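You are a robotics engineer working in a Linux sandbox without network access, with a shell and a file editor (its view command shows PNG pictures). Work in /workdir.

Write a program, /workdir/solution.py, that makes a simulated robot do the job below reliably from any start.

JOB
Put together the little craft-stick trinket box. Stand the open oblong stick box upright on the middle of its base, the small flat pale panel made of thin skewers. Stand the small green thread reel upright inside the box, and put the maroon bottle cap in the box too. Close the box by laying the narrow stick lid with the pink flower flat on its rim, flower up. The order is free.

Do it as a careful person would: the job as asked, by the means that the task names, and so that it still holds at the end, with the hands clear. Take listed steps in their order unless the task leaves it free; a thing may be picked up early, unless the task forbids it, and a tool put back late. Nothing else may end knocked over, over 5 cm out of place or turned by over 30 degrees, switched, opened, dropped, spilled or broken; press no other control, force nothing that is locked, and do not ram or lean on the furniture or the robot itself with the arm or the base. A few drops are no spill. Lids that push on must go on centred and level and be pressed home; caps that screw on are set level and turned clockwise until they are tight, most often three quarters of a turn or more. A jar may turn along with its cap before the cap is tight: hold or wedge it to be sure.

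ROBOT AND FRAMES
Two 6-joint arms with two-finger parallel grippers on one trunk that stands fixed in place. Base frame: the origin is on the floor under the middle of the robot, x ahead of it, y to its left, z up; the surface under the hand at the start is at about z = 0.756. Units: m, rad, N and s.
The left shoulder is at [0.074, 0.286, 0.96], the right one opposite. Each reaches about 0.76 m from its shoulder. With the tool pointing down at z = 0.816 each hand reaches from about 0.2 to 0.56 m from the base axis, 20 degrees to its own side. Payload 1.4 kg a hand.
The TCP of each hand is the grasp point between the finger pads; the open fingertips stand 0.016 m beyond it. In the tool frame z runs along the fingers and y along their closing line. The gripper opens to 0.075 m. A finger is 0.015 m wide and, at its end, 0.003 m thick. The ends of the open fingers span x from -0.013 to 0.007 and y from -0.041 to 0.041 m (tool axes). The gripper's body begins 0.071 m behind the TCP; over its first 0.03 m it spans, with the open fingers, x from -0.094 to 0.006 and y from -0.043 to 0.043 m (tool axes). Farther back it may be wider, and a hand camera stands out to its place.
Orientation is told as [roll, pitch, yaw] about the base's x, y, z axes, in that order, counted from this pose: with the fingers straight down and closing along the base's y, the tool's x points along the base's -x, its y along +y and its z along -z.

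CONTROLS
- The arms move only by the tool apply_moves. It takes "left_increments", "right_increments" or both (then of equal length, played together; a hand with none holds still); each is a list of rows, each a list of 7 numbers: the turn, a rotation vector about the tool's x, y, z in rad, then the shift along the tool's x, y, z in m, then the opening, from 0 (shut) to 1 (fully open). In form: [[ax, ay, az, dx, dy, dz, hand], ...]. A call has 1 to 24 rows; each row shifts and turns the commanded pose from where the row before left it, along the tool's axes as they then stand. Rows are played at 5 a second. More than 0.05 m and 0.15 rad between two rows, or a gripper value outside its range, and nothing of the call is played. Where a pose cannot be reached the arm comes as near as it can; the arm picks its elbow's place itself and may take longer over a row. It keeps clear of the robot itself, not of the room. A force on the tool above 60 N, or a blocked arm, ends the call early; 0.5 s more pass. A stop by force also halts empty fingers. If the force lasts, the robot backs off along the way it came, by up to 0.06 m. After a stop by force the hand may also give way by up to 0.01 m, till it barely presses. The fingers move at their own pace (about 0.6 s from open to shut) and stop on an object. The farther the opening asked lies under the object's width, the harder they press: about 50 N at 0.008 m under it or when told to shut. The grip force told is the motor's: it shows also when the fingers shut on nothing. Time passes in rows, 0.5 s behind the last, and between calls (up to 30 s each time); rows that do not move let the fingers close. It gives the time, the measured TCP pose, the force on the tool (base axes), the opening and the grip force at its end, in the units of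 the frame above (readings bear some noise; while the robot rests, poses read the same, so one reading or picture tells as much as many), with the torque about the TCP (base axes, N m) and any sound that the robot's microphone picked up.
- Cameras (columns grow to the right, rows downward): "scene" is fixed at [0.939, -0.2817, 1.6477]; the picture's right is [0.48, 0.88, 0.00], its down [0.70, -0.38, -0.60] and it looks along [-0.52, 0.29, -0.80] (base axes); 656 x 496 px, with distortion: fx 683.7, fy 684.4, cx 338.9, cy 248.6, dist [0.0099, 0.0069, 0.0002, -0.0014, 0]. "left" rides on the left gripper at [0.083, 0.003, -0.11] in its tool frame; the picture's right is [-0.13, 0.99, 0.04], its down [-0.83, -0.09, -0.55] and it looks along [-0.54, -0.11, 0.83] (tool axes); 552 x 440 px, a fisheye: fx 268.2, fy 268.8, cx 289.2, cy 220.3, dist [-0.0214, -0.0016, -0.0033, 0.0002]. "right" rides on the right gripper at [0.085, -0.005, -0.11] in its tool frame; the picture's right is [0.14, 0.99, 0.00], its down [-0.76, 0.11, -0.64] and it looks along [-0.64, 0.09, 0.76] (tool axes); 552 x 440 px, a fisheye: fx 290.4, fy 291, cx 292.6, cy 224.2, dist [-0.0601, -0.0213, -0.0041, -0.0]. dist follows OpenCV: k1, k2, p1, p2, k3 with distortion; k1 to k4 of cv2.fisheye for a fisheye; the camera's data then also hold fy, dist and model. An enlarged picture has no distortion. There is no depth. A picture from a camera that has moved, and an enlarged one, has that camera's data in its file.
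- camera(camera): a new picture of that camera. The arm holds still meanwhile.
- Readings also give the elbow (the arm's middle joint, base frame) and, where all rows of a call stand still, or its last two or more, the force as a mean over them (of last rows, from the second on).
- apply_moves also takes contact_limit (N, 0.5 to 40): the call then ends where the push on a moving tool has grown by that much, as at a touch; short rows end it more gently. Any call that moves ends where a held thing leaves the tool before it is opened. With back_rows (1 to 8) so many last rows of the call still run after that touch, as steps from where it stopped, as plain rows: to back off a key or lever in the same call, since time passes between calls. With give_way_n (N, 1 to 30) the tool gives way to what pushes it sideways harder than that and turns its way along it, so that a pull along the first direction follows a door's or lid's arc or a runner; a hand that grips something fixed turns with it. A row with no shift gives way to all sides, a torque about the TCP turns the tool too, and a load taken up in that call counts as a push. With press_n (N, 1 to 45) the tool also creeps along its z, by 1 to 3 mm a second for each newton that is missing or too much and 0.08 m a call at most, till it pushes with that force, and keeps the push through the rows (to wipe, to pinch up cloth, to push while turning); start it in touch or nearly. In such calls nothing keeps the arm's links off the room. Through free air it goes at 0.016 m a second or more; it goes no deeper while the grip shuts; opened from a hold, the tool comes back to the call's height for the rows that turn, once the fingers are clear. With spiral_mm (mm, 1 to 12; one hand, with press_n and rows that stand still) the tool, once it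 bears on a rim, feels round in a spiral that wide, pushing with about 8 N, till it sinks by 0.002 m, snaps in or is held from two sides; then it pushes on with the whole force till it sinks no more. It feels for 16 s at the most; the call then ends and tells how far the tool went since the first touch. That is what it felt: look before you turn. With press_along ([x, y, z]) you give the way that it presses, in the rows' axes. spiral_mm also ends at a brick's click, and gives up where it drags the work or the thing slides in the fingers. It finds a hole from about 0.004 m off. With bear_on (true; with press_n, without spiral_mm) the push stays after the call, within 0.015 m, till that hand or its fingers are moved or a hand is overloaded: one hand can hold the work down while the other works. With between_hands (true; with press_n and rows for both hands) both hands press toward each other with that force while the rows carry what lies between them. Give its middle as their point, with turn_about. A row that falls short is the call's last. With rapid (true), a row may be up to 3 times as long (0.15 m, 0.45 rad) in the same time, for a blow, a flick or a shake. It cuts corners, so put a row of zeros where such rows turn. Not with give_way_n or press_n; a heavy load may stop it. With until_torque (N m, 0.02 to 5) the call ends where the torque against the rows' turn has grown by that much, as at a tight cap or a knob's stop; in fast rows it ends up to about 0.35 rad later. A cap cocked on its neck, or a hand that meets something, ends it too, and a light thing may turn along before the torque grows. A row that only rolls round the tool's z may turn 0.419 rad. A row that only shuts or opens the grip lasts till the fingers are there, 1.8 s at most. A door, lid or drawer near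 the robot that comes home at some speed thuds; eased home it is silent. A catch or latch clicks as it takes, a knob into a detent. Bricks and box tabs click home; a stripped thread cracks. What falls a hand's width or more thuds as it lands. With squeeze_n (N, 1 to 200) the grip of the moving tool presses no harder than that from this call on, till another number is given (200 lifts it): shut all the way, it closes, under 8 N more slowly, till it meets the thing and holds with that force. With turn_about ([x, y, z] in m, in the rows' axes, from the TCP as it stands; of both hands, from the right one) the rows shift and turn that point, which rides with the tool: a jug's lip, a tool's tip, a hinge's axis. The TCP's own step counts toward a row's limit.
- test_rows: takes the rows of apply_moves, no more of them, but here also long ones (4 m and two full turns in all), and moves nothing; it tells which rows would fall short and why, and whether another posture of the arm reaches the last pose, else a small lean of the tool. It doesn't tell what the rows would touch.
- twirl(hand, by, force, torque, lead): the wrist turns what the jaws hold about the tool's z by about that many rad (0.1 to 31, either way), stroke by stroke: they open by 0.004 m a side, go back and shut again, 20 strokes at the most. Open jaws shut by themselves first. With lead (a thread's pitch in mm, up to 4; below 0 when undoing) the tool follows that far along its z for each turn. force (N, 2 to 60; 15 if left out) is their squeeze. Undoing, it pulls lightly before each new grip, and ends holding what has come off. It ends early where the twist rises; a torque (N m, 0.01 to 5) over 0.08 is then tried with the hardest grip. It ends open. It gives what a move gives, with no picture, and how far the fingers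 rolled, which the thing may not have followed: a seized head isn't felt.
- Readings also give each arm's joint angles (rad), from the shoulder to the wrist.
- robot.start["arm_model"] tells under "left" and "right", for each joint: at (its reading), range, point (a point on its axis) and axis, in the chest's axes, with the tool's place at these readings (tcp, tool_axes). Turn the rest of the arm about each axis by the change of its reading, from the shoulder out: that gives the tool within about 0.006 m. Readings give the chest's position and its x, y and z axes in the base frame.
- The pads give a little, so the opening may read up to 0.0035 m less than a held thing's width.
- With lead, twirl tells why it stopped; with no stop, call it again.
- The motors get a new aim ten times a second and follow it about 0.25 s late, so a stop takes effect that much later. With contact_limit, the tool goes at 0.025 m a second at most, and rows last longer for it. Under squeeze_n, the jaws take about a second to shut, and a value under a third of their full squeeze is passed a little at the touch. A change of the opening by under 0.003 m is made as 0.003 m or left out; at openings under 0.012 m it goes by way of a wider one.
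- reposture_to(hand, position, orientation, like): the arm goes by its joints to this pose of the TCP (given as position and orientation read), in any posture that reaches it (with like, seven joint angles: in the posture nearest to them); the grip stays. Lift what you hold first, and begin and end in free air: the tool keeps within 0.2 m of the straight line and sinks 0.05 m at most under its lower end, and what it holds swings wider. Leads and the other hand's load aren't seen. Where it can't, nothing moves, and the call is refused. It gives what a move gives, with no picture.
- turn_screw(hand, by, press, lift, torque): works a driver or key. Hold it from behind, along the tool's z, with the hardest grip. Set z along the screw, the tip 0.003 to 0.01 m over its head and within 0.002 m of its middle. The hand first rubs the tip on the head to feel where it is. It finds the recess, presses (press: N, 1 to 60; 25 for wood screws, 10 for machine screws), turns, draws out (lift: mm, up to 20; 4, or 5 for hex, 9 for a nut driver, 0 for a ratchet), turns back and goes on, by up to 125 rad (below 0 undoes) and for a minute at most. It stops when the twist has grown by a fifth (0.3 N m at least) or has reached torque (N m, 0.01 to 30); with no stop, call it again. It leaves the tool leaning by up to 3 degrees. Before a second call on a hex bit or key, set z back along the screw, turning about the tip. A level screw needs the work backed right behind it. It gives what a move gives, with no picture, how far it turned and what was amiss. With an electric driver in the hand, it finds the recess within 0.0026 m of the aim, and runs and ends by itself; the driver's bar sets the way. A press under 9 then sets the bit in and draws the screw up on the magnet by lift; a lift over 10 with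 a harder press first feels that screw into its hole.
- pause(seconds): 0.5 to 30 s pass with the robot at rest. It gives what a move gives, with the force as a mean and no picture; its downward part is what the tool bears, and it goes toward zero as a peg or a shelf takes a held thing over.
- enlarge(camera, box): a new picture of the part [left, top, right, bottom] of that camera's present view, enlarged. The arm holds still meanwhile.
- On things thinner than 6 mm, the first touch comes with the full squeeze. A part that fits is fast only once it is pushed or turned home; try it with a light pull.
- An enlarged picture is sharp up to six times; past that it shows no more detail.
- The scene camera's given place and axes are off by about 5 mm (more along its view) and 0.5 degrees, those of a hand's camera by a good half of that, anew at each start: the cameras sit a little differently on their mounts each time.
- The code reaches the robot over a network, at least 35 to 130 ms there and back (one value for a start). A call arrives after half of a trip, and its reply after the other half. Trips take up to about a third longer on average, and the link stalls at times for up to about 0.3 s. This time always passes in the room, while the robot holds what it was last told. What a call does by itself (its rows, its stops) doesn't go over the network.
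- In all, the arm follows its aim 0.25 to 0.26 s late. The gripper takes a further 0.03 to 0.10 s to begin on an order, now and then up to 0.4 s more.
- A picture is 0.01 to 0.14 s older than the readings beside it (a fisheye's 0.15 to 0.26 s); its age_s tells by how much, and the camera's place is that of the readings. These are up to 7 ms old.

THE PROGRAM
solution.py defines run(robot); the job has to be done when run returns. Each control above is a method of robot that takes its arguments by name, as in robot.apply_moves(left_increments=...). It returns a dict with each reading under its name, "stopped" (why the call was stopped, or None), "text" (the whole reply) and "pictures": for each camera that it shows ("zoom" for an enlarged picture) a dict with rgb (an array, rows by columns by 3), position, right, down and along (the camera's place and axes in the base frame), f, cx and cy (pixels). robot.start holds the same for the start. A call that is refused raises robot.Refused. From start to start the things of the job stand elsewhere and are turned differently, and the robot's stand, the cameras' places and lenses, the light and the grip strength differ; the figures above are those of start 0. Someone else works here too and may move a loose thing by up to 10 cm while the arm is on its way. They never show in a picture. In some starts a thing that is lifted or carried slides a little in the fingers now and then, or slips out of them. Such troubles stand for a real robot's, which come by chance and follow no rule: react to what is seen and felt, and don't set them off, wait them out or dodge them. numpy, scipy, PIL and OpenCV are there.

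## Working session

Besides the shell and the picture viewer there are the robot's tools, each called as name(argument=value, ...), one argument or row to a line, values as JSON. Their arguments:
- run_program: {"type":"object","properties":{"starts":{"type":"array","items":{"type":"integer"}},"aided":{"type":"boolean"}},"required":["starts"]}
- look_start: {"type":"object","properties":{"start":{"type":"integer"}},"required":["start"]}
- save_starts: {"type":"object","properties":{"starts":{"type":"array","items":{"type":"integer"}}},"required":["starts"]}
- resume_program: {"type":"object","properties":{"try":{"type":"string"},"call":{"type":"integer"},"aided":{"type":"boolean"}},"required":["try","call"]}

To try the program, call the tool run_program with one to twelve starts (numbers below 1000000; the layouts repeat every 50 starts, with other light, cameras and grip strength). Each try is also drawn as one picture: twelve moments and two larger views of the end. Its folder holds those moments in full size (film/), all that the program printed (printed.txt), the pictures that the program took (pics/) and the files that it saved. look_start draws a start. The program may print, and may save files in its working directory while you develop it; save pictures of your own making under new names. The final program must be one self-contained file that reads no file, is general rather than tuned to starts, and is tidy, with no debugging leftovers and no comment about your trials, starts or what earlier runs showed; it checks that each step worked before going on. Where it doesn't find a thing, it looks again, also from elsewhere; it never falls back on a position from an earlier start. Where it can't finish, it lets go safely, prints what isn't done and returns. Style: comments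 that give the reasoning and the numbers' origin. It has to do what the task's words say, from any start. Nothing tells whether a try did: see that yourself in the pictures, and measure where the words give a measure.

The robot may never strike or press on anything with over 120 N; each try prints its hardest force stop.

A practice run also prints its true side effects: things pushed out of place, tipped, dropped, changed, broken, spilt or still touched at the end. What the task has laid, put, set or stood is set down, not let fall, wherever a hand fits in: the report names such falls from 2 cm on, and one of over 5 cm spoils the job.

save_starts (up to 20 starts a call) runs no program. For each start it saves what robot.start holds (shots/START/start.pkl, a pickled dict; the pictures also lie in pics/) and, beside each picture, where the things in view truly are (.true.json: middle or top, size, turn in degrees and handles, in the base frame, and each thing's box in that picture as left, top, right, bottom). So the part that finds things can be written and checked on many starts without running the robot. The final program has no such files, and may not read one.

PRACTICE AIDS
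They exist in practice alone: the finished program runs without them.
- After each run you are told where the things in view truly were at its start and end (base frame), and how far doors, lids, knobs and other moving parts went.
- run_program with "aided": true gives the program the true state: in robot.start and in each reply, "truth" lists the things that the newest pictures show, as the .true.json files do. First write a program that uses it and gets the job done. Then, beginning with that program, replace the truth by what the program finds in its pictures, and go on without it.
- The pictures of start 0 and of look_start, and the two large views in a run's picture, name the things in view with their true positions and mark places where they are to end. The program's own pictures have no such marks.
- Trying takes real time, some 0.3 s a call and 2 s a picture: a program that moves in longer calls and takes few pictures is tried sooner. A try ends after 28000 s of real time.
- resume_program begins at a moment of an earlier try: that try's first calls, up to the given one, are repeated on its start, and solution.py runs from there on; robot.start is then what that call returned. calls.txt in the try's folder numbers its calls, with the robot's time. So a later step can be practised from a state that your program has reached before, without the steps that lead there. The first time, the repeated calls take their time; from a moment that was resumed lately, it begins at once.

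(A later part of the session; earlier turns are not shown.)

View /workdir/dev/a.png

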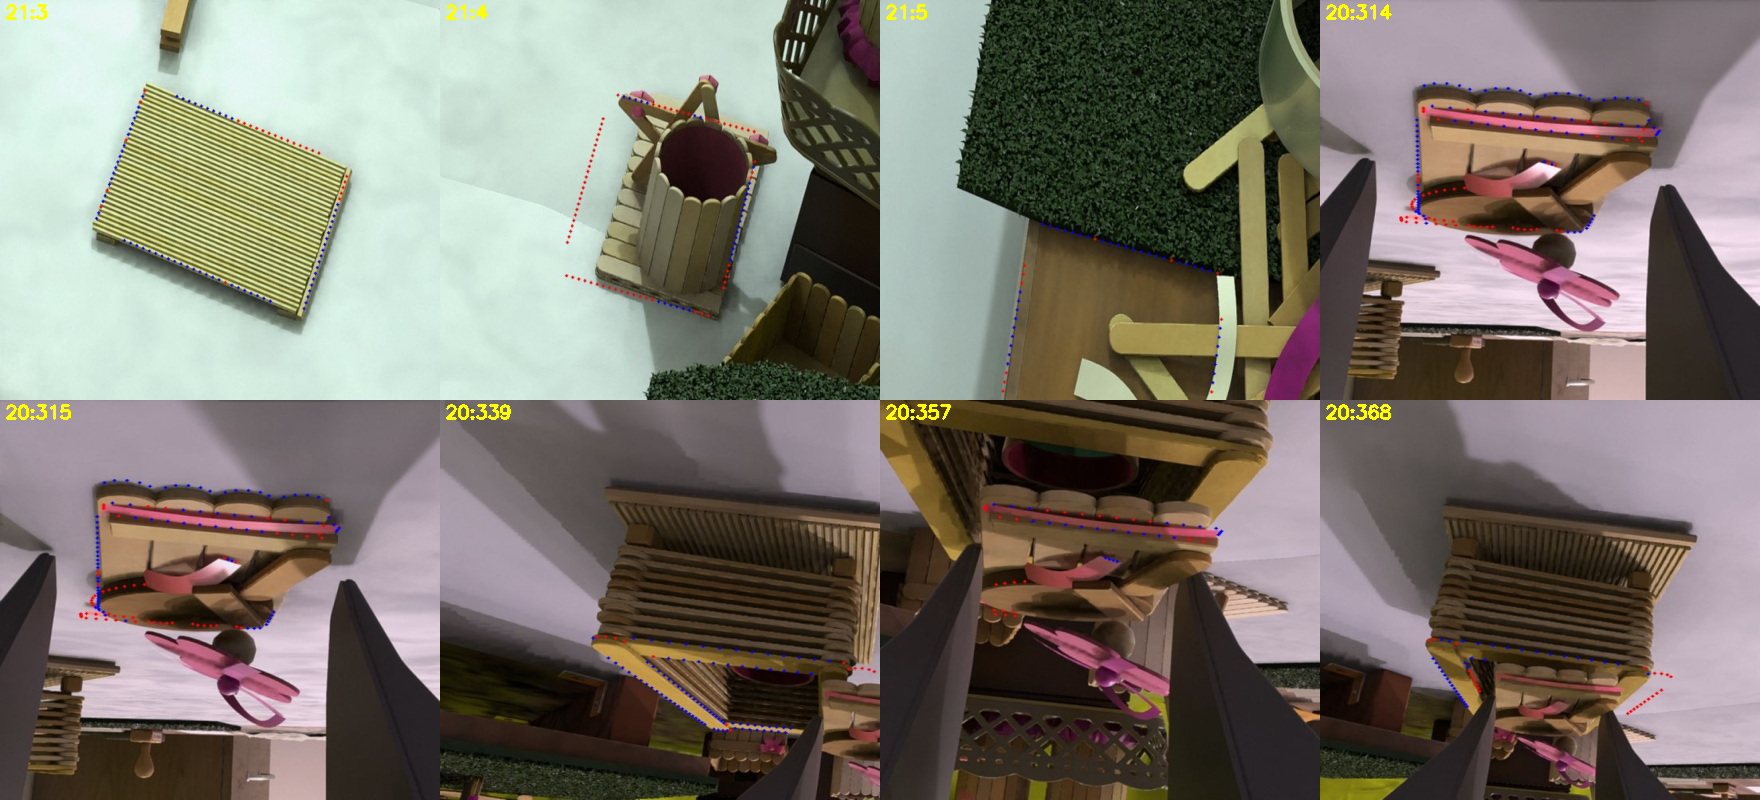

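```bash
cd /workdir && wc -l src/*.py && cat src/a_head.py src/b_vision.py
```

```text
   96 src/a_head.py
  297 src/b_vision.py
  118 src/c_things.py
  314 src/d_arm.py
  337 src/e_plan.py
  589 src/f_job.py
 1751 total
"""Puts the craft-stick trinket box together."""
from collections import Counter, namedtuple
from itertools import product

import cv2
import numpy as np
from scipy.spatial import ConvexHull
from scipy.spatial.transform import Rotation

MM = 0.001
DEG = np.pi / 180
UP = np.array([0.0, 0.0, 1.0])


class Trouble(Exception):
    """A step did not work out; the job looks at the table again and goes on from what it sees."""


class Misgrip(Trouble):
    """The thing is where it should be, but this kind of grip does not get it."""


class Stuck(Exception):
    """There is no way to go on."""


# ---------------------------------------------------------------- poses (4 x 4 matrices)

def turn(vector):
    return cv2.Rodrigues(np.asarray(vector, float))[0]


def turn_of(R):
    return Rotation.from_matrix(R[:3, :3]).as_rotvec()


def pose(place=(0, 0, 0), R=np.eye(3)):
    T = np.eye(4)
    T[:3, :3], T[:3, 3] = R, place
    return T


def flat(x, y, z=0.0, yaw=0.0):
    return pose((x, y, z), turn(UP * yaw))


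def inv(T):
    return pose(-T[:3, :3].T @ T[:3, 3], T[:3, :3].T)


def apply(T, points):
    return np.asarray(points) @ T[:3, :3].T + T[:3, 3]


def carried(poses, points):
    """The points as each of a stack of poses places them."""
    return points @ poses[..., :3, :3].swapaxes(-1, -2) + poses[..., None, :3, 3]


def nudge(T, step):
    """T shifted by step[:3] and turned about its own origin by step[3:], along the outer axes."""
    return pose(T[:3, 3] + step[:3], turn(step[3:]) @ T[:3, :3])


def step_to(T, goal):
    return np.r_[goal[:3, 3] - T[:3, 3], turn_of(goal[:3, :3] @ T[:3, :3].T)]


def raised(T, height):
    return pose(T[:3, 3] + UP * height, T[:3, :3])


def yaw_of(T):
    return np.arctan2(T[1, 0] - T[0, 1], T[0, 0] + T[1, 1])


def tilt_of(T):
    return np.arccos(np.clip(T[2, 2], -1, 1))


def levelled(T):
    return flat(*T[:3, 3], yaw_of(T))


def apart(A, B):
    return np.linalg.norm(A[:2, 3] - B[:2, 3])


def wrap(angle, period=2 * np.pi):
    return (angle + period / 2) % period - period / 2


def ramp(value, low, high):
    return np.clip((value - low) / (high - low), 0, 1)


# ---------------------------------------------------------------- pictures

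class Picture:
    """A camera picture, white-balanced on the paper that covers the table, with its colour maps."""

    def __init__(self, data):
        self.data, self.f = data, data["f"]
        axes = np.c_[data["right"], data["down"], data["along"]]
        self.pose = pose(data["position"], Rotation.from_matrix(axes).as_matrix())
        self.rgb = (data["rgb"] / self.paper_white(data["rgb"])).astype(np.float32)
        self.size = np.array(self.rgb.shape[1::-1])
        r, g, b = np.moveaxis(self.rgb, 2, 0)
        light = self.rgb.mean(2)
        level = light + 0.1
        colour = np.ptp(self.rgb, axis=2) / level
        # Differences over the light level hardly change in a shadow. Shaded paper keeps over
        # 0.4 of its light and under 0.2 of colour; the palest wood has 0.26 of colour.
        self.maps = {
            "yellow": (r + g) / 2 - b,
            "wood": ((r + g) / 2 - b) / level,
            "green": (g - r) / level + 0.3 * (1 - light),
            "red": (r + b / 2 - 1.5 * g) / level + 0.3 * (1 - light),
            "pink": (r + b / 2 - 1.5 * g) / level,
            "dark": 1 - light,
            "paper": ramp(light, 0.3, 0.45) * ramp(colour, 0.3, 0.18),
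        }

    @staticmethod
    def paper_white(rgb):
        pixels = rgb[::4, ::4].reshape(-1, 3).astype(np.float32) + 1
        light = pixels.mean(1)
        pale = (pixels.max(1) < 1.35 * pixels.min(1)) & (light > 60)
        if pale.sum() < 50:
            return np.full(3, 220.0)
        return np.median(pixels[pale & (light >= np.percentile(light[pale], 60))], axis=0)

    def project(self, points):
        """Pixels of points given in the camera's axes."""
        x, y, z = np.moveaxis(points, -1, 0)
        dist = self.data.get("dist")
        if self.data.get("model") == "fisheye":
            r = np.hypot(x, y) + 1e-12
            angle = np.minimum(np.arctan2(r, z), 1.45)
            scale = angle * np.polyval(np.r_[dist[::-1], 1], angle ** 2) / r
            x, y = x * scale, y * scale
        else:
            x, y = x / np.maximum(z, MM), y / np.maximum(z, MM)
            if dist is not None:
                k1, k2, p1, p2, k3 = dist
                r2 = np.minimum(x * x + y * y, 1)
                scale = 1 + r2 * (k1 + r2 * (k2 + r2 * k3))
                x, y = (x * scale + 2 * p1 * x * y + p2 * (r2 + 2 * x * x),
                        y * scale + 2 * p2 * x * y + p1 * (r2 + 2 * y * y))
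        return np.stack([self.data["cx"] + self.f * x, self.data["cy"] + self.data.get("fy", self.f) * y], -1)

    def shows(self, pixels, border=4):
        return ((pixels > border) & (pixels < self.size - 1 - border)).all(-1)


def sample(image, pixels):
    return cv2.remap(image, pixels.astype(np.float32), None, cv2.INTER_LINEAR, borderMode=cv2.BORDER_REPLICATE)


# ---------------------------------------------------------------- outlines of the things

def stroke(a, b, out, colour, count, trim=0.0, drop=0.0):
    """Outline points from a to b (mm), each as (near, far, out, along, colour). `out` points
    away from the thing. An upright side shows its foot (`near`, lower by `drop`) as the outline
    where it faces the camera, and its top (`far`) where it faces away."""
    a, b = np.array(a, float), np.array(b, float)
    length = np.linalg.norm(b - a)
    along = (b - a) / length
    return [(a + along * s - UP * drop, a + along * s, out, along, colour)
            for s in np.linspace(trim, length - trim, count)]


def line(a, b, low, high, colour, count, trim=0.0):
    """The level edge of an upright side, the thing on its left."""
    out = np.cross(np.r_[b, 0] - np.r_[a, 0], UP)
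    return stroke((*a, high), (*b, high), out / np.linalg.norm(out), colour, count, trim, high - low)


def arc(centre, radius, low, high, colour, count, span=(0, 360), taper=0.0):
    angles = np.linspace(*span, count, endpoint=span[1] - span[0] < 360) * DEG
    return [((*(centre + (radius - taper) * n), low), (*(centre + radius * n), high), (*n, 0), (-n[1], n[0], 0), colour)
            for n in np.c_[np.cos(angles), np.sin(angles)]]


def ring(centre, radius, height, count):
    return [edge[1] for edge in arc(centre, radius, height, height, None, count)]


def prism(corners, low, high):
    return [(x, y, z) for x, y, *_ in corners for z in (low, high)]


def solid(points):
    """The faces of the convex body round these points (mm)."""
    return np.unique(ConvexHull(np.array(points, float) * MM).equations.round(9), axis=0)


def hidden(eye, points, faces, margin=0.0):
    """Which points a convex body hides from the eye."""
    slope = (points - eye) @ faces[:, :3].T
    meet = (margin - faces[:, :3] @ eye - faces[:, 3]) / np.where(np.abs(slope) < 1e-12, 1e-12, slope)
    return np.where(slope < 0, meet, 0).max(-1).clip(0) < np.where(slope < 0, 1, meet).min(-1).clip(None, 1)


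class Outline:
    """Edges of a thing in its own frame, with those of its parts that can hide them."""

    def __init__(self, edges, parts=()):
        near, far, self.normal, self.along, self.colour = map(np.array, zip(*edges))
        self.near, self.far, self.parts = near * MM, far * MM, parts

    def seen_from(self, eye):
        """The outline's points, each with its outward direction and its direction along the edge."""
        side = self.far - self.near
        outward = self.normal - UP * ((side * self.normal).sum(1) / np.maximum(side[:, 2], 1e-9))[:, None]
        return np.where((((eye - self.near) * outward).sum(1) > 0)[:, None], self.near, self.far), self.normal, self.along

    def in_view(self, seen, blockers, margin=2 * MM):
        """Which edge points nothing hides; `seen` and the blockers' poses are in the camera's axes."""
        eye = inv(seen)[:3, 3]
        points = self.seen_from(eye)[0]
        clear = np.ones(len(points), bool)
        for faces in self.parts:
            clear &= ~hidden(eye, points, faces)
        for place, faces in blockers:
            clear &= ~hidden(inv(place)[:3, 3], apply(inv(place) @ seen, points), faces, margin)
        return clear


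class LyingSpool(Outline):
    """The outline of a spool that lies along x is made anew for each eye: of each flange the
    half that stands against the background, and the two lines where the view grazes the thread."""

    def __init__(self, flange, thread, length, colour):
        self.shape = flange, thread, length / 2, colour
        super().__init__(self.edges(UP))

    def edges(self, eye):
        flange, thread, half, colour = self.shape
        x, y, z = eye / MM - UP * flange
        graze, edges = np.arccos(thread / max(np.hypot(y, z), flange)), []
        for end in (-1, 1):
            rim = np.linspace(graze, 2 * np.pi - graze, 20) if end * x > half else np.linspace(-graze, graze, 20)
            out, *spokes = ((0, np.sin(a), np.cos(a)) for a in np.arctan2(y, z) + np.r_[end * graze, rim[1:-1]])
            middle = UP * flange + thread * np.array(out)
            edges += stroke(middle - (half, 0, 0), middle + (half, 0, 0), out, colour, 8, 3.5)
            for spoke in np.array(spokes):
                point = (end * half, 0, flange) + flange * spoke
                edges.append((point, point, ((end, 0, 0) + spoke) / np.sqrt(2), np.cross(spoke, (1, 0, 0)), colour))
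        return edges

    def seen_from(self, eye):
        return Outline(self.edges(eye)).seen_from(eye)


# ---------------------------------------------------------------- finding an outline in a picture

def search(picture, thing, view, rest, extent, blockers, on_paper, cell=2 * MM, count=3):
    """The best poses, with their scores, of a thing that lies as high and as slanted as the pose
    `rest`, within +-extent of it and turned any way. `view` leads to the camera's axes. The picture
    is redrawn from above at each height at which the thing has edges, so that trying a place is
    only a shift of these drawings."""
    plane, pad = levelled(rest), int(np.ceil((thing.radius + 16 * MM) / cell))
    slant, seen = inv(plane) @ rest, view @ plane
    nx, ny = (int(e / cell) for e in extent)
    grid = np.stack(np.meshgrid(np.arange(-nx - pad, nx + pad + 1), np.arange(-ny - pad, ny + pad + 1),
                                [0], indexing="ij"), -1)[:, :, 0] * cell
    blur = max(0.5, 0.4 * cell * picture.f / np.linalg.norm(seen[:3, 3]))
    layers, drawings = {}, {}

    def colour_at(colour, point):
        level = round(point[2] / cell)
        if level not in layers:
            points = apply(seen, grid + UP * level * cell)
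            pixels = picture.project(points)
            layers[level] = pixels, picture.shows(pixels)
            for place, faces in blockers:
                layers[level][1][hidden(inv(place)[:3, 3], apply(inv(place), points), faces, 3 * MM)] = False
        if (colour, level) not in drawings:
            pixels, shown = layers[level]
            values = sample(cv2.GaussianBlur(picture.maps[colour], (0, 0), blur), pixels)
            drawings[colour, level] = np.where(shown, values, np.float32("nan"))
        i, j = np.round(point[:2] / cell).astype(int) + pad
        return drawings[colour, level][i:i + 2 * nx + 1, j:j + 2 * ny + 1]

    # What is hidden (NaN) counts neither much for nor much against a place.
    scores, outline = [], thing.outline if on_paper else thing.marks
    colours = [patch for patch in thing.patches if on_paper or patch[0] != "paper"]
    for yaw in thing.yaws:
        spin = flat(0, 0, 0, yaw) @ slant
        points, normals, _ = outline.seen_from(inv(seen @ spin)[:3, 3])
        use = np.flatnonzero(outline.in_view(seen @ spin, ()))[::2]
        edges, areas = np.zeros((2, 2 * nx + 1, 2 * ny + 1), np.float32)
        for point, out, colour in zip(apply(spin, points[use]), apply(spin, normals[use]), outline.colour[use]):
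            step = colour_at(colour, point - 3 * MM * out) - colour_at(colour, point + 3 * MM * out)
            edges += np.where(np.isnan(step), 0.3, np.clip(step / 0.16, -1, 1)) / len(use)
        for colour, low, high, point in colours:
            value = colour_at(colour, apply(spin, np.array(point) * MM))
            areas += np.where(np.isnan(value), 0.5, ramp(value, low, high)) / len(colours)
        scores.append(edges * areas)
    best, best_yaw, found = np.max(scores, 0), np.argmax(scores, 0), []
    for _ in range(count):
        i, j = np.unravel_index(best.argmax(), best.shape)
        found.append((best[i, j], plane @ flat((i - nx) * cell, (j - ny) * cell, 0, thing.yaws[best_yaw[i, j]]) @ slant))
        best[np.hypot(*np.ogrid[-i:2 * nx + 1 - i, -j:2 * ny + 1 - j]) * cell < 0.6 * thing.radius] = -1
    return [(score, place) for score, place in found if score > 0.15]


class Edges:
    """The colour steps that a picture has within `reach` of an outline."""

    def __init__(self, picture, outline, seen, reach, blockers):
        self.picture, (self.points, *ways) = picture, outline.seen_from(inv(seen)[:3, 3])
        pixels, outside, beside = (picture.project(apply(seen, self.points + 0.1 * MM * way)) for way in (0, *ways))
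        along = (beside - pixels) / (np.linalg.norm(beside - pixels, axis=1, keepdims=True) + 1e-12)
        self.across = np.c_[along[:, 1], -along[:, 0]]
        self.across *= np.sign(((outside - pixels) * self.across).sum(1, keepdims=True))
        self.visible = picture.shows(pixels) & outline.in_view(seen, blockers)
        self.pixel = np.median(np.linalg.norm(apply(seen, self.points), axis=1)) / picture.f

        # The thing's own colour, averaged over half the reach on either side (which evens out
        # the stripes of skewers and sticks), picks the step ...
        width, most = max(2, round(max(1.2 * MM, reach / 2) / self.pixel)), max(3, round(reach / self.pixel))
        offsets = np.arange(-most - width - 3, most + width + 4)
        lanes = [(pixels + k * max(1, 0.4 * MM / self.pixel) * along)[:, None] + offsets[:, None] * self.across[:, None]
                 for k in (-1, 0, 1)]
        profile = np.zeros(lanes[0].shape[:2], np.float32)
        for colour in set(outline.colour):
            own = outline.colour == colour
            profile[own] = np.mean([sample(picture.maps[colour], lane[own]) for lane in lanes], 0)
        step = cv2.filter2D(profile, -1, np.r_[np.ones(width), 0, -np.ones(width)][None] / width)
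        rows = np.arange(len(step))
        at = (step * np.exp(-0.5 * (offsets / (1.2 * most)) ** 2) * (np.abs(offsets) <= most)).argmax(1)
        self.weight = ramp(step[rows, at], 0.04, 0.12) * self.visible

        # ... and the steepest change between the two colours that meet there places it finely.
        at = np.clip(at, width + 3, len(offsets) - width - 4)
        rgb = np.mean([sample(picture.rgb, lane) for lane in lanes], 0)
        blend = np.einsum("nsc,nc->ns", rgb, rgb[rows, at - width] - rgb[rows, at + width])
        slope = cv2.filter2D(blend, -1, np.array([[0.5, 1, 0, -1, -0.5]])).clip(0)
        slope_near = slope * (np.abs(np.arange(len(offsets)) - at[:, None]) <= max(2, width // 2 + 1))
        at = np.clip(slope_near.argmax(1), 1, len(offsets) - 2)
        a, b, c = (slope[rows, at + k] for k in (-1, 0, 1))
        shift = offsets[at] + np.clip(0.5 * (c - a) / np.maximum(2 * b - a - c, 1e-6), -1, 1)
        self.pixels = pixels + shift[:, None] * self.across

    def misfit(self, seen):
        return ((self.picture.project(apply(seen, self.points)) - self.pixels) * self.across).sum(1) * self.pixel


def spread(*sigmas):
    return np.diag(np.square(sigmas))


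def fit(picture, outline, view, guess, doubt, blockers=(), reaches=(7, 5, 3, 2, 1.2, 1.2)):
    """Lays an outline on the picture's edges. `view` leads from the frame of `guess` to the
    camera's axes; `doubt` is the covariance of the step from the guess to the truth. Returns the
    pose, its covariance and the share of the visible outline that lies on an edge."""
    step, prior = np.zeros(6), np.linalg.inv(doubt)
    for reach in np.minimum(np.array(reaches) * MM, MM + 2 * np.sqrt(doubt[0, 0])):
        edges = Edges(picture, outline, view @ nudge(guess, step), reach, blockers)
        misfit, *nearby = (edges.misfit(view @ nudge(guess, step + d)) for d in np.eye(7, 6, -1) * 1e-5)
        slopes = (nearby - misfit).T / 1e-5
        for power in (1, 2, 2, 2):
            trust = (1 + (misfit / max(reach / 4, 0.7 * edges.pixel)) ** 2) ** -power
            weight = edges.weight * trust / max(0.5 * MM, 1.5 * edges.pixel) ** 2
            certainty = slopes.T @ (slopes * weight[:, None]) + prior
            step = step - np.linalg.solve(certainty, slopes.T @ (weight * misfit) + prior @ step)
            misfit = edges.misfit(view @ nudge(guess, step))
    good = (np.abs(misfit) < max(0.6 * MM, edges.pixel)) & (edges.weight > 0.5)
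    # A few visible points fit anywhere, so at least 30 % of the outline counts as visible.
    return nudge(guess, step), np.linalg.inv(certainty), good.sum() / max(edges.visible.sum(), 0.3 * len(good))


class Camera:
    def __init__(self, robot, name):
        self.robot, self.name = robot, name
        self.lens = Picture(robot.start["pictures"][name])

    def whole(self):
        return Picture(self.robot.camera(camera=self.name)["pictures"][self.name])

    def close_up(self, points, margin):
        """An enlarged picture round these points (camera's axes), with some paper about them."""
        pixels = self.lens.project(points).clip(0, self.lens.size)
        middle = (pixels.min(0) + pixels.max(0)) / 2
        half = np.ptp(pixels, axis=0).max() / 2 + self.lens.f * margin / np.linalg.norm(points.mean(0))
        half = np.clip(half, self.lens.size[1] / 12, self.lens.size[1] / 2)
        middle = middle.clip(half, self.lens.size - half)
        box = [int(v) for v in np.r_[middle - half, middle + half]]
        return Picture(self.robot.enlarge(camera=self.name, box=box)["pictures"]["zoom"])
```

```bash
cd /workdir && cat src/c_things.py src/d_arm.py
```

```text
# ---------------------------------------------------------------- the things (mm, measured in enlarged pictures)
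# Each frame has its origin under the middle of the thing, x along its length and z up.

class Thing:
    """`patches` are points that should have a colour, as (map, none, full, point); `body` is a
    list of point sets whose hulls fill the thing; `spin` is the turn after which it looks alike;
    `marks` is the part of the outline that needs no paper behind it."""

    def __init__(self, name, outline, patches, body, spin, marks=None):
        self.name, self.outline, self.patches, self.spin, self.marks = name, outline, patches, spin, marks or outline
        self.solids = [solid(part) for part in body]
        self.body = [np.array(part) * MM for part in body]
        self.corners = np.vstack(self.body)
        self.radius, self.height = np.hypot(*self.corners.T[:2]).max(), self.corners[:, 2].max()
        self.yaws = np.arange(0, spin, 8 * DEG) if spin else [0.0]
        grid = np.mgrid[-64:65:8, -64:65:8, 1:2].reshape(3, -1).T * MM
        self.footprint = np.vstack([self.corners, grid[(grid @ self.solids[0][:, :3].T + self.solids[0][:, 3] < 0).all(1)]])


def patches(colour, none, full, points):
    return [(colour, none, full, point) for point in points]


def sides(corners):
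    return zip(corners, corners[1:] + corners[:1])


# The box is a little wider at its +x end. Its long rim sticks lie on the short ones.
BOX_OUTSIDE = [(-50.5, -29.5), (44.8, -35.0), (49.8, 35.0), (-44.3, 29.7)]
BOX_INSIDE = [(-41.1, -21.5), (37.1, -26.0), (40.7, 25.9), (-36.5, 21.5)]
BOX_FLOOR, BOX_SEAT, BOX_TOP = 9.0, 43.8, 45.3
BOX_WELL = solid(prism(BOX_INSIDE, -100, 200))
BOX_WALLS = [solid(prism(outer + inner, 0, BOX_TOP)) for outer, inner in zip(sides(BOX_OUTSIDE), sides(BOX_INSIDE))]


def make_box():
    edges = []
    for k, (outer, inner) in enumerate(zip(sides(BOX_OUTSIDE), sides(BOX_INSIDE))):
        top, count = (BOX_SEAT, 14) if k % 2 else (BOX_TOP, 22)
        edges += line(*outer, top - 1.4, top, "yellow", count, 9.5)
        edges += line(*inner[::-1], top - 0.4, top, "yellow", count, 2)
    for x, y in ((-41.0, 25.3), (47.3, 30.3), (-47.5, -25.6), (41.7, -30.5)):
        edges += arc((x, y), 4.5, BOX_TOP - 1.4, BOX_TOP, "yellow", 5, np.array([-50, 50]) + 180 * (x < 0))
    rim = [edge[1] for side in sides(list((np.array(BOX_OUTSIDE) + BOX_INSIDE) / 2))
           for edge in line(*side, BOX_TOP, BOX_TOP, None, 5, 5)]
    inside = [(x, y, BOX_TOP) for x in (-25, 0, 25) for y in (-12, 12)]
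    return Thing("box", Outline(edges), patches("yellow", 0.15, 0.3, rim) + patches("paper", 1, 0, inside),
                 [prism(BOX_OUTSIDE, 0, BOX_TOP)], 2 * np.pi)


PANEL_CORNERS = [(-55.8, 40.0), (-51.5, -39.9), (55.8, -40.0), (51.5, 39.9)]
PANEL_TOP = 7.0


def make_panel():
    edges = []
    # Cross sticks stand out near the ends of the long sides, so those stretches are left out.
    for side, low, high, trim in zip(sides(PANEL_CORNERS), (3.2, 4.6) * 2, (6.0, 5.8) * 2, (4, 16) * 2):
        edges += line(*side, low, high, "wood", 24, trim)
    inside = [(x, y, 6) for x in (-42, -14, 14, 42) for y in (-28, 0, 28)]
    around = [(x, y, 6) for x in (-64, 64) for y in (-25, 0, 25)] + [(x, y, 6) for x in (-35, 0, 35) for y in (-49, 49)]
    return Thing("panel", Outline(edges), patches("wood", 0.1, 0.22, inside) + patches("paper", 0, 1, around),
                 [prism(PANEL_CORNERS, 0, PANEL_TOP)], np.pi)


FLOWER = 30.4, 9.6


def make_lid():
    """A plate of sticks 1.7 thick with a pink stripe at its narrow end and a brown disc at the
    other; the flower stands over the disc, and a stick lies aslant along the +y side."""
    edges = line((-45, -17.5), (45, -23), 0.1, 1.7, "wood", 26, 9) + line((45, 22.2), (-45, 17.9), 0.1, 1.7, "wood", 22, 1)
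    for across in (-1, -1 / 3, 1 / 3, 1):
        edges += arc((-44.6, 13.3 * across + 0.2), 4.3, 0.1, 1.7, "wood", 5, (130, 230))
        if across > -1:
            edges += arc((46.5, 18.3 * across - 0.4), 4.3, 0.1, 1.7, "wood", 5, (-50, 50))
    marks = arc((20.8, 1.8), 24.6, 3.8, 3.8, "dark", 16, (210, 300))
    for a, b, height, count in (((-42.2, 20.4), (-44.5, -16.4), 2.3, 14), ((-41.5, -15.5), (-37.8, 19.5), 3.3, 14),
                                ((-37.9, 20.4), (-42.2, 20.4), 2.3, 3), ((-44.5, -16.5), (-40.5, -16.7), 2.3, 3),
                                ((-17.1, 7.4), (-20.6, 3.2), 2.5, 4),
                                ((42.6, -12.6), (40.3, -26.9), 2.3, 6), ((40.3, -27.2), (46.8, -27.5), 2.3, 4),
                                ((46.8, -27.5), (47.8, -12), 2.3, 6)):
        marks += line(a, b, height, height, "pink", count, 1.2)
    flower = [(FLOWER[0] + x, FLOWER[1] + 0.93 * y, z + 0.37 * y) for x, y, _ in ring((0, 0), 22, 0, 12) for z in (18.6, 21.6)]
    stick = prism([(-36, 22), (-36, 12), (4, 8), (4, 19)], 2, 7)
    plate = prism([(-49, -17.5), (51, -24), (51, 22.2), (-49, 20.5)], 0, 3)
    colours = (patches("pink", 0.1, 0.3, ring(FLOWER, 12, 19, 10))
               + patches("wood", 0.1, 0.25, [(x, y, 2) for x in (-35, -22, -9) for y in (-12, 0)])
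               + patches("paper", 0, 1, [(x, y, 1) for x in (-40, -15) for y in (-27, 29)]))
    parts = [solid(flower + [(4, 13, 18), (52, 30, 20)]), solid(stick)]
    return Thing("lid", Outline(edges + marks, parts), colours, [plate, flower], 2 * np.pi, Outline(marks, parts))


def make_round(name, colour, radius, height, taper):
    """In the box the glossy side of reel and cap mirrors the floor, and only the top stands out."""
    colours = (patches(colour, 0.2, 0.4, ring((0, 0), 12, height - 2, 12))
               + patches("paper", 0, 1, ring((0, 0), 28, height / 2, 12)))
    whole = Outline(arc((0, 0), radius, 0.2, height - 0.2, colour, 60, taper=taper))
    top = Outline(arc((0, 0), radius, height - 0.6, height - 0.2, colour, 60))
    return Thing(name, whole, colours, [prism(ring((0, 0), radius, 0, 12), 0, height)], 0, top)


def make_fallen_reel():
    colours = (patches("green", 0.2, 0.4, [(x, y, 16) for x in (-6, 0, 6) for y in (-10, -4, 4, 10)])
               + patches("paper", 0, 1, ring((0, 0), 30, 16, 12)))
    body = [(x, y, z) for x in (-10, 10) for y, z, _ in ring((0, 16), 16, 0, 12)]
    return Thing("fallen reel", LyingSpool(16.0, 13.7, 20.0, "green"), colours, [body], np.pi)


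BOX, PANEL, LID, FALLEN_REEL = make_box(), make_panel(), make_lid(), make_fallen_reel()
REEL, CAP = make_round("reel", "green", 16.0, 20.0, 0.1), make_round("cap", "red", 17.5, 12.0, 0.9)


def forms(thing):
    """The ways in which a thing may lie."""
    return (REEL, FALLEN_REEL) if thing is REEL else (thing,)


# ---------------------------------------------------------------- the hand's shape (mm, tool axes)
# Seen from the side a finger is a triangle with a flat tip 12 wide: its edge on the camera's
# side is straight and the other one slants. It thickens with the height above the tip.

TIP = np.array([2.0, 0.0, 16.0]) * MM
FULL_GAP = 0.075
FINGER_HEIGHTS, FINGER_BACKS, FINGER_THICKNESS = (0, 29, 53, 72), (-5, -31, -53, -94), (2.7, 7.9, 17.3, 24)


def finger_section(height, side):
    back, thick = (np.interp(height, FINGER_HEIGHTS, v) for v in (FINGER_BACKS, FINGER_THICKNESS))
    return [(x, side * y, 16 - height) for x in (7, back) for y in (0, thick)]


FINGER_SOLIDS = [(side, solid(finger_section(low, side) + finger_section(high, side)))
                 for side in (-1, 1) for low, high in zip(FINGER_HEIGHTS, FINGER_HEIGHTS[1:])]
PALM = prism([(7, 45), (7, -45), (-94, -45), (-94, 45)], -56, -85)
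PALM_SOLID = solid(PALM)


def finger_points(gap, heights):
    return np.vstack([np.array(finger_section(h, side)) * MM + (0, side * gap / 2, 0) for h in heights for side in (-1, 1)])


def hand_points(gap):
    """Points on the fingers, the palm, and the camera with its bar."""
    camera = [(45, 0, -114), (91, 13, -103), (91, -13, -103), (107, 13, -119), (107, -13, -119)]
    return np.vstack([finger_points(gap, (0, 10, 20, 35, 53, 72)), np.array(PALM[::2] + camera) * MM])


def finger_outline(gap):
    """The fingers' edges as the hand's camera sees them."""
    edges = []
    for side in (-1, 1):
        def at(x, thick, height):
            return x, side * (gap / MM / 2 + thick), 16 - height
        edges += stroke(at(7, 2.1, 0), at(7, 7.2, 28), (0, side, 0), "dark", 16, 1.5)
        edges += stroke(at(7, 8.7, 32), at(7, 17, 52), (0, side, 0), "dark", 8, 1)
        edges += stroke(at(-7.6, 0, 2), at(-35, 0, 42), (0, -side, 0), "dark", 16, 2)
        edges += stroke(at(-7.6, 0, 0.7), at(7, 0, 0.7), (0, -side, 0), "dark", 5, 3)
        edges += stroke(at(7, 0.3, 1.8), at(7, 1.8, 1.8), (0, 0, 1), "dark", 3)
    return Outline(edges)


def hand_pose(point, yaw, lean):
    """The tool's pose with its fingertips over `point`, their lowest corner at its height.
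    A lean points the fingers outward along `yaw`, which adds reach and lowers the camera."""
    R = turn(UP * yaw) @ turn([0, -lean, 0]) @ np.diag([-1.0, 1.0, -1.0])
    return pose(point + UP * 5 * MM * abs(np.sin(lean)) - R @ TIP, R)


def heading(T):
    return np.arctan2(-T[0, 1], T[1, 1])


# ---------------------------------------------------------------- an arm

# Link lengths, from the joints' axes in robot.start["arm_model"].
SHOULDER_OUT, UPPER_ARM, FOREARM, FOREARM_BEND, WRIST_LINK = 0.020, 0.264, 0.2522, 0.240, 0.074
LONGEST_SPAN = UPPER_ARM + FOREARM - 8 * MM  # any straighter, the elbow no longer follows its command
WRIST_IN_TOOL = np.array([-0.044, 0.0, -0.1663])
# Measured by stepping each joint to and fro (rad): friction makes it trail its command by SLACK,
# the arm's weight adds SAG, and each step comes out longer or shorter by about SCATTER.
SLACK, SAG = np.array([4.5, 13.5, 6, 6, 8, 6]) * 1e-3, np.array([0, 3.5, 2, 0, 0, 0]) * 1e-3
SCATTER = np.array([0.7, 2, 3, 2.5, 1.5, 1.5]) * 1e-3
# The wrist's joints are off by some 2 degrees each (pitch, swing, roll); sag and the mounting of
# hand and arm add smaller tilts. These offsets are learnt from things that lie level.
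OFFSET_DOUBT = spread(*np.array([2.5, 2.5, 2, 0.5, 0.4, 0.4, 0.4, 0.4]) * DEG)


class Arm:
    """One arm with its camera. `read` is the tool's pose by the motors, `tool` the same with the
    tilt put right that the camera has shown, and `command` the pose last asked for."""

    def __init__(self, robot, side):
        self.robot, self.side, self.camera = robot, side, Camera(robot, side)
        start = robot.start
        self.shoulder = np.add(start["chest position"], [*start["arm_model"][side]["point"][0][:2], 0])
        self.offsets, self.offset_doubt = np.zeros(8), OFFSET_DOUBT
        self.take(start)
        self.command, self.opening, self.ways = self.read, 1.0, np.zeros(6)
        self.view = self.given_view = inv(self.camera.lens.pose) @ self.read
        self.calibration = 0.4  # the best share of the fingers' outline found so far
        # The bias leads from where the scene camera sees a thing to where this arm finds it.
        self.bias, self.bias_known = np.zeros(3), False
        self.load, self.grip, self.held, self.hold_gap = None, None, None, None

    def take(self, reply):
        R = Rotation.from_euler("xyz", reply[self.side + "_orientation"]).as_matrix() @ np.diag([-1.0, 1.0, -1.0])
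        self.read, self.gap = pose(reply[self.side + "_position"], R), reply[self.side + "_finger_gap"]

    @property
    def tool(self):
        return nudge(self.read, np.r_[0, 0, 0, self.tilt_model(self.read) @ self.offsets])

    def as_read(self, T):
        """Tool poses as the motors would read them (the small turn is taken to second order)."""
        tilt, read = (self.tilt_model(T) @ self.offsets)[..., None], T.copy()
        first = np.cross(tilt, T[..., :3, :3], axis=-2)
        read[..., :3, :3] += np.cross(tilt, first, axis=-2) / 2 - first
        return read

    # -- reach

    def posture(self, T):
        """For tool poses: the wrist's place from the shoulder, the arm's outward direction, the
        pitch joints' axis, the direction of the link before the wrist, the distance that upper
        arm and forearm span, and the forearm's angle from the vertical."""
        wrist = T[..., :3, 3] + T[..., :3, :3] @ WRIST_IN_TOOL - self.shoulder
        out = wrist * [1, 1, 0] / np.linalg.norm(wrist[..., :2], axis=-1, keepdims=True)
        axis = np.cross(UP, out)
        link = T[..., :3, 2] - axis * (T[..., :3, 2] * axis).sum(-1, keepdims=True)
        link /= np.linalg.norm(link, axis=-1, keepdims=True)
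        span = wrist - WRIST_LINK * link - SHOULDER_OUT * out
        length = np.linalg.norm(span, axis=-1)
        bend = np.arccos(((FOREARM ** 2 + length ** 2 - UPPER_ARM ** 2) / (2 * FOREARM * length)).clip(-1, 0.998))
        return wrist, out, axis, link, length, np.arctan2((span * out).sum(-1), span[..., 2]) + bend

    def jacobian(self, T):
        """How each of the six joints shifts and turns the tool."""
        wrist, out, axis, link, _, forearm = self.posture(T)
        fourth = wrist - WRIST_LINK * link
        elbow = fourth - FOREARM * (out * np.sin(forearm) + UP * np.cos(forearm))
        axes = np.array([UP, axis, axis, axis, np.cross(axis, link), T[:3, 2]])
        levers = T[:3, 3] - self.shoulder - np.array([0 * out, SHOULDER_OUT * out, elbow, fourth, wrist, wrist])
        return np.c_[np.cross(axes, levers), axes].T

    def margins(self, T):
        """For poses as read: the reach that is left (m), and the angle to the nearest stop of a wrist joint."""
        _, out, axis, link, length, forearm = self.posture(T)
        pitch = wrap(np.arctan2((link * out).sum(-1), link[..., 2]) - forearm - FOREARM_BEND)
        unrolled = np.cross(axis, link)
        roll = np.arctan2((unrolled * T[..., :3, 1]).sum(-1), (unrolled * T[..., :3, 0]).sum(-1))
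        return LONGEST_SPAN - length, np.minimum(88 * DEG - np.abs(pitch), 118 * DEG - np.abs(roll))

    def reaches(self, T):
        return min(self.margins(self.as_read(T))) > 0

    def strain(self, hands):
        """Cost of working at these poses (in the scene camera's frame) and 3 cm over them."""
        hands = self.as_read(pose(self.bias) @ hands)
        camera_x = hands[..., 0, 3] + hands[..., 0, :3] @ np.array([0.107, 0, -0.119])
        near = np.minimum(np.linalg.norm(self.posture(hands)[0][..., :2], axis=-1), camera_x)
        low = self.margins(hands)
        hands[..., 2, 3] += 30 * MM
        reach, angle = np.minimum(low, self.margins(hands))
        cost = 3 * ramp(reach, 40 * MM, 0) ** 2 + 2 * ramp(angle, 15 * DEG, 3 * DEG) ** 2 + 2 * ramp(near, 0.24, 0.19)
        return np.where((reach < 0) | (angle < 3 * DEG) | (near < 0.19), NEVER, cost)

    def within_reach(self, T):
        """T, drawn toward the shoulder as far as is needed to reach it."""
        for _ in range(40):
            if self.reaches(T):
                break
            T = pose(T[:3, 3] - 2 * MM * self.posture(T)[1], T[:3, :3])
        return T

    # -- moving

    def play(self, poses, **options):
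        """Leads the commanded pose through these poses, one a row where the rows' limits allow."""
        rows = []
        for pose_ in poses:
            start, step = self.command, step_to(self.command, pose_)
            count = int(max(np.linalg.norm(step[:3]) / 0.045, np.linalg.norm(step[3:]) / 0.14)) + 1
            for k in range(count):
                after = nudge(start, step * (k + 1) / count)
                row, self.command = inv(self.command) @ after, after
                rows.append([*turn_of(row), *row[:3, 3], self.opening])
        for first in range(0, len(rows), 24):
            options[self.side + "_increments"] = np.array(rows[first:first + 24]).tolist()
            reply = self.robot.apply_moves(**options)
            self.take(reply)
            if reply["stopped"]:
                self.command = self.read
                raise Trouble(f"the {self.side} arm stopped: {reply['stopped']}")

    def route(self, start, goal, stride):
        """Poses from start to goal that swing about the shoulder and keep the wrist's roll off its stops."""
        ends = []
        for T in (start, goal):
            x, y, z = T[:3, 3] - self.shoulder
            bearing = np.arctan2(y, x)
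            ends.append(np.r_[np.hypot(x, y), z, bearing, bearing + wrap(heading(T) - bearing),
                              turn_of(turn(-UP * heading(T)) @ T[:3, :3] @ np.diag([-1.0, 1.0, -1.0]))])
        change = ends[1] - ends[0]
        count = int(max(np.linalg.norm(goal[:3, 3] - start[:3, 3]), np.linalg.norm(change[3:]) / 4) * 1.2 / stride) + 2
        return [pose(self.shoulder + (r * np.cos(bearing), r * np.sin(bearing), z),
                     turn(UP * yaw) @ turn(lean) @ np.diag([-1.0, 1.0, -1.0]))
                for r, z, bearing, yaw, *lean in np.linspace(*ends, count)]

    def lead(self):
        """By how much each joint's command is ahead of it, apart from the sag."""
        return np.linalg.solve(self.jacobian(self.read), step_to(self.read, self.command)) + SAG

    def glide(self, path):
        """Follows a path, with each joint's command ahead by its slack in the way that it turns."""
        lead, last, commands = self.lead(), self.read, []
        for T in self.as_read(np.array(path)):
            jacobian = self.jacobian(T)
            lead = np.clip(lead + 2 * np.linalg.solve(jacobian, step_to(last, T)), -SLACK, SLACK)
            commands.append(nudge(T, jacobian @ (lead - SAG)))
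            last = T
        self.unlearn_tilt(0.4)
        self.play(commands)
        self.ways = np.sign(self.lead())

    def centre(self):
        """What has to be in the right place (tool axes): the load, or else the fingertips. A slant
        in the fingers that lifts the load's edge by under 2 mm does no harm, and is not made up for."""
        if not self.load:
            return pose(TIP)
        back, most = turn_of(inv(self.grip.hand @ self.held)) * (1, 1, 0), 2 * MM / self.load.radius
        return self.held @ pose(R=turn(back * most / max(np.linalg.norm(back), most)))

    def correct(self, goal):
        """One short step toward the goal. Every joint that moves adds its scatter, and one that
        turns back (against its last way) far more, so the step uses only the joints that pay."""
        centre, effect = self.centre(), self.jacobian(self.read)
        effect[:3] += np.cross(effect[3:].T, self.tool[:3, :3] @ centre[:3, 3]).T
        # Height matters half as much as the place, and a degree as much as 0.6 mm.
        weights = np.array([1, 1, 0.5, 0.035, 0.035, 0.035])
        miss, effect = weights * step_to(self.tool @ centre, self.within_reach(goal) @ centre), weights[:, None] * effect

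        def error(want):
            scatter = np.where(want * self.ways < 0, SLACK / 2, SCATTER * (want != 0))
            return np.sum((effect @ want - miss) ** 2) + np.sum((effect * scatter) ** 2)

        want = min((np.linalg.lstsq(effect * used, miss, rcond=None)[0] * used for used in product((0, 1), repeat=6)), key=error)
        # Part of the present lead is chance, so it is blended with the usual one. Against
        # something in the way the push thus levels off at four times the step.
        lead, usual = self.lead(), SLACK * np.sign(want)
        more = np.where(want * self.ways < 0, 0.8 * usual - lead, 0.25 * (usual - lead) * (want != 0))
        self.ways = np.where(want == 0, self.ways, np.sign(want))
        step = self.jacobian(self.command) @ (want + more)
        count = int(np.linalg.norm(miss[:3] / weights[:3]) / (8 * MM)) + 1
        self.unlearn_tilt(0.05)
        self.play([nudge(self.command, step * (k + 1) / count) for k in range(count)])

    def rise(self, *heights):
        start = self.tool
        self.glide([self.within_reach(raised(start, height)) for height in heights])

    def pressure(self):
        """How far the command lies below the tool, beyond what friction accounts for (about 1.3 N a mm)."""
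        lead = self.lead()
        return -self.jacobian(self.read)[2] @ (lead - lead.clip(-SLACK, SLACK))

    def set_gap(self, gap, **options):
        """Moves the fingers and waits until they are there or stand still."""
        self.opening = float(np.clip(gap / FULL_GAP, 0, 1))
        for _ in range(3):
            before = self.gap
            self.play([self.command] * 2, **options)
            if abs(self.gap - gap) < 0.2 * MM or abs(self.gap - before) < 0.3 * MM:
                break

    def holds(self):
        """Whether the fingers are still as far apart as the load keeps them."""
        if self.load and self.gap < max(self.hold_gap - 6 * MM, 0.3 * MM):
            self.load = None
        return self.load is not None

    # -- seeing

    def blockers(self, with_load=True):
        """What hides the table from the hand's camera, as (pose in the camera's axes, faces)."""
        parts = [(self.view @ pose((0, side * self.gap / 2, 0)), faces) for side, faces in FINGER_SOLIDS]
        if self.load and with_load:
            parts += [(self.view @ self.held, faces) for faces in self.load.solids]
        return parts + [(self.view, PALM_SOLID)]

    def calibrate(self):
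        """The camera's given place on the hand is off by some mm; the open fingers show by how much."""
        if self.calibration > 0.9:
            return
        outline = finger_outline(self.gap)
        picture = self.camera.close_up(apply(self.given_view, outline.far), 12 * MM)
        shift, _, share = fit(picture, outline, self.given_view, pose(), spread(*[4 * MM] * 3, *[0.3 * DEG] * 3),
                              reaches=(9, 7, 5, 4, 3, 2, 1.2, 1.2))
        note("calibrate", self.side, shift[:3, 3] / MM, share, picture=picture, items=[(outline, self.given_view @ shift)])
        if share > self.calibration:
            self.view, self.calibration = self.given_view @ shift, share

    def share_in_view(self, thing, place, tool):
        """How much of a thing's outline the camera would see with the tool at this pose."""
        seen, lens = self.view @ inv(tool) @ place, self.camera.lens
        framed = lens.shows(lens.project(apply(seen, thing.outline.far)), 30)
        return np.mean(framed & thing.outline.in_view(seen, self.blockers()))

    def tilt_model(self, T):
        """How each of the offsets turns the tool."""
        wrist, _, axis, link, _, _ = self.posture(T)
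        stretch = (np.linalg.norm(wrist[..., :2], axis=-1, keepdims=True) - 0.45) / 0.1
        x, y, z = np.moveaxis(T[..., :3, :3], -1, 0)
        return np.stack([axis, np.cross(axis, link), z, axis * stretch, x, y, 0 * x + (1, 0, 0), 0 * x + (0, 1, 0)], -1)

    def tilt_doubt(self):
        """Covariance of the tool's tilt, with 0.4 degrees for what the offsets do not explain."""
        model = self.tilt_model(self.read)[:2]
        return model @ self.offset_doubt @ model.T + spread(0.4 * DEG, 0.4 * DEG)

    def learn_tilt(self, seeming_tilt, doubt_after):
        """A level thing that seems tilted tells the tool's tilt (a Kalman step)."""
        doubt = self.tilt_doubt()
        gain = self.offset_doubt @ self.tilt_model(self.read)[:2].T @ np.linalg.inv(doubt)
        self.offsets = self.offsets - gain @ seeming_tilt
        self.offset_doubt = self.offset_doubt - gain @ (doubt - doubt_after) @ gain.T

    def unlearn_tilt(self, share):
        """The wrist's gears have up to 5 degrees of play, which a move or a touch may take up."""
        self.offset_doubt = self.offset_doubt + share * (OFFSET_DOUBT - self.offset_doubt)
```

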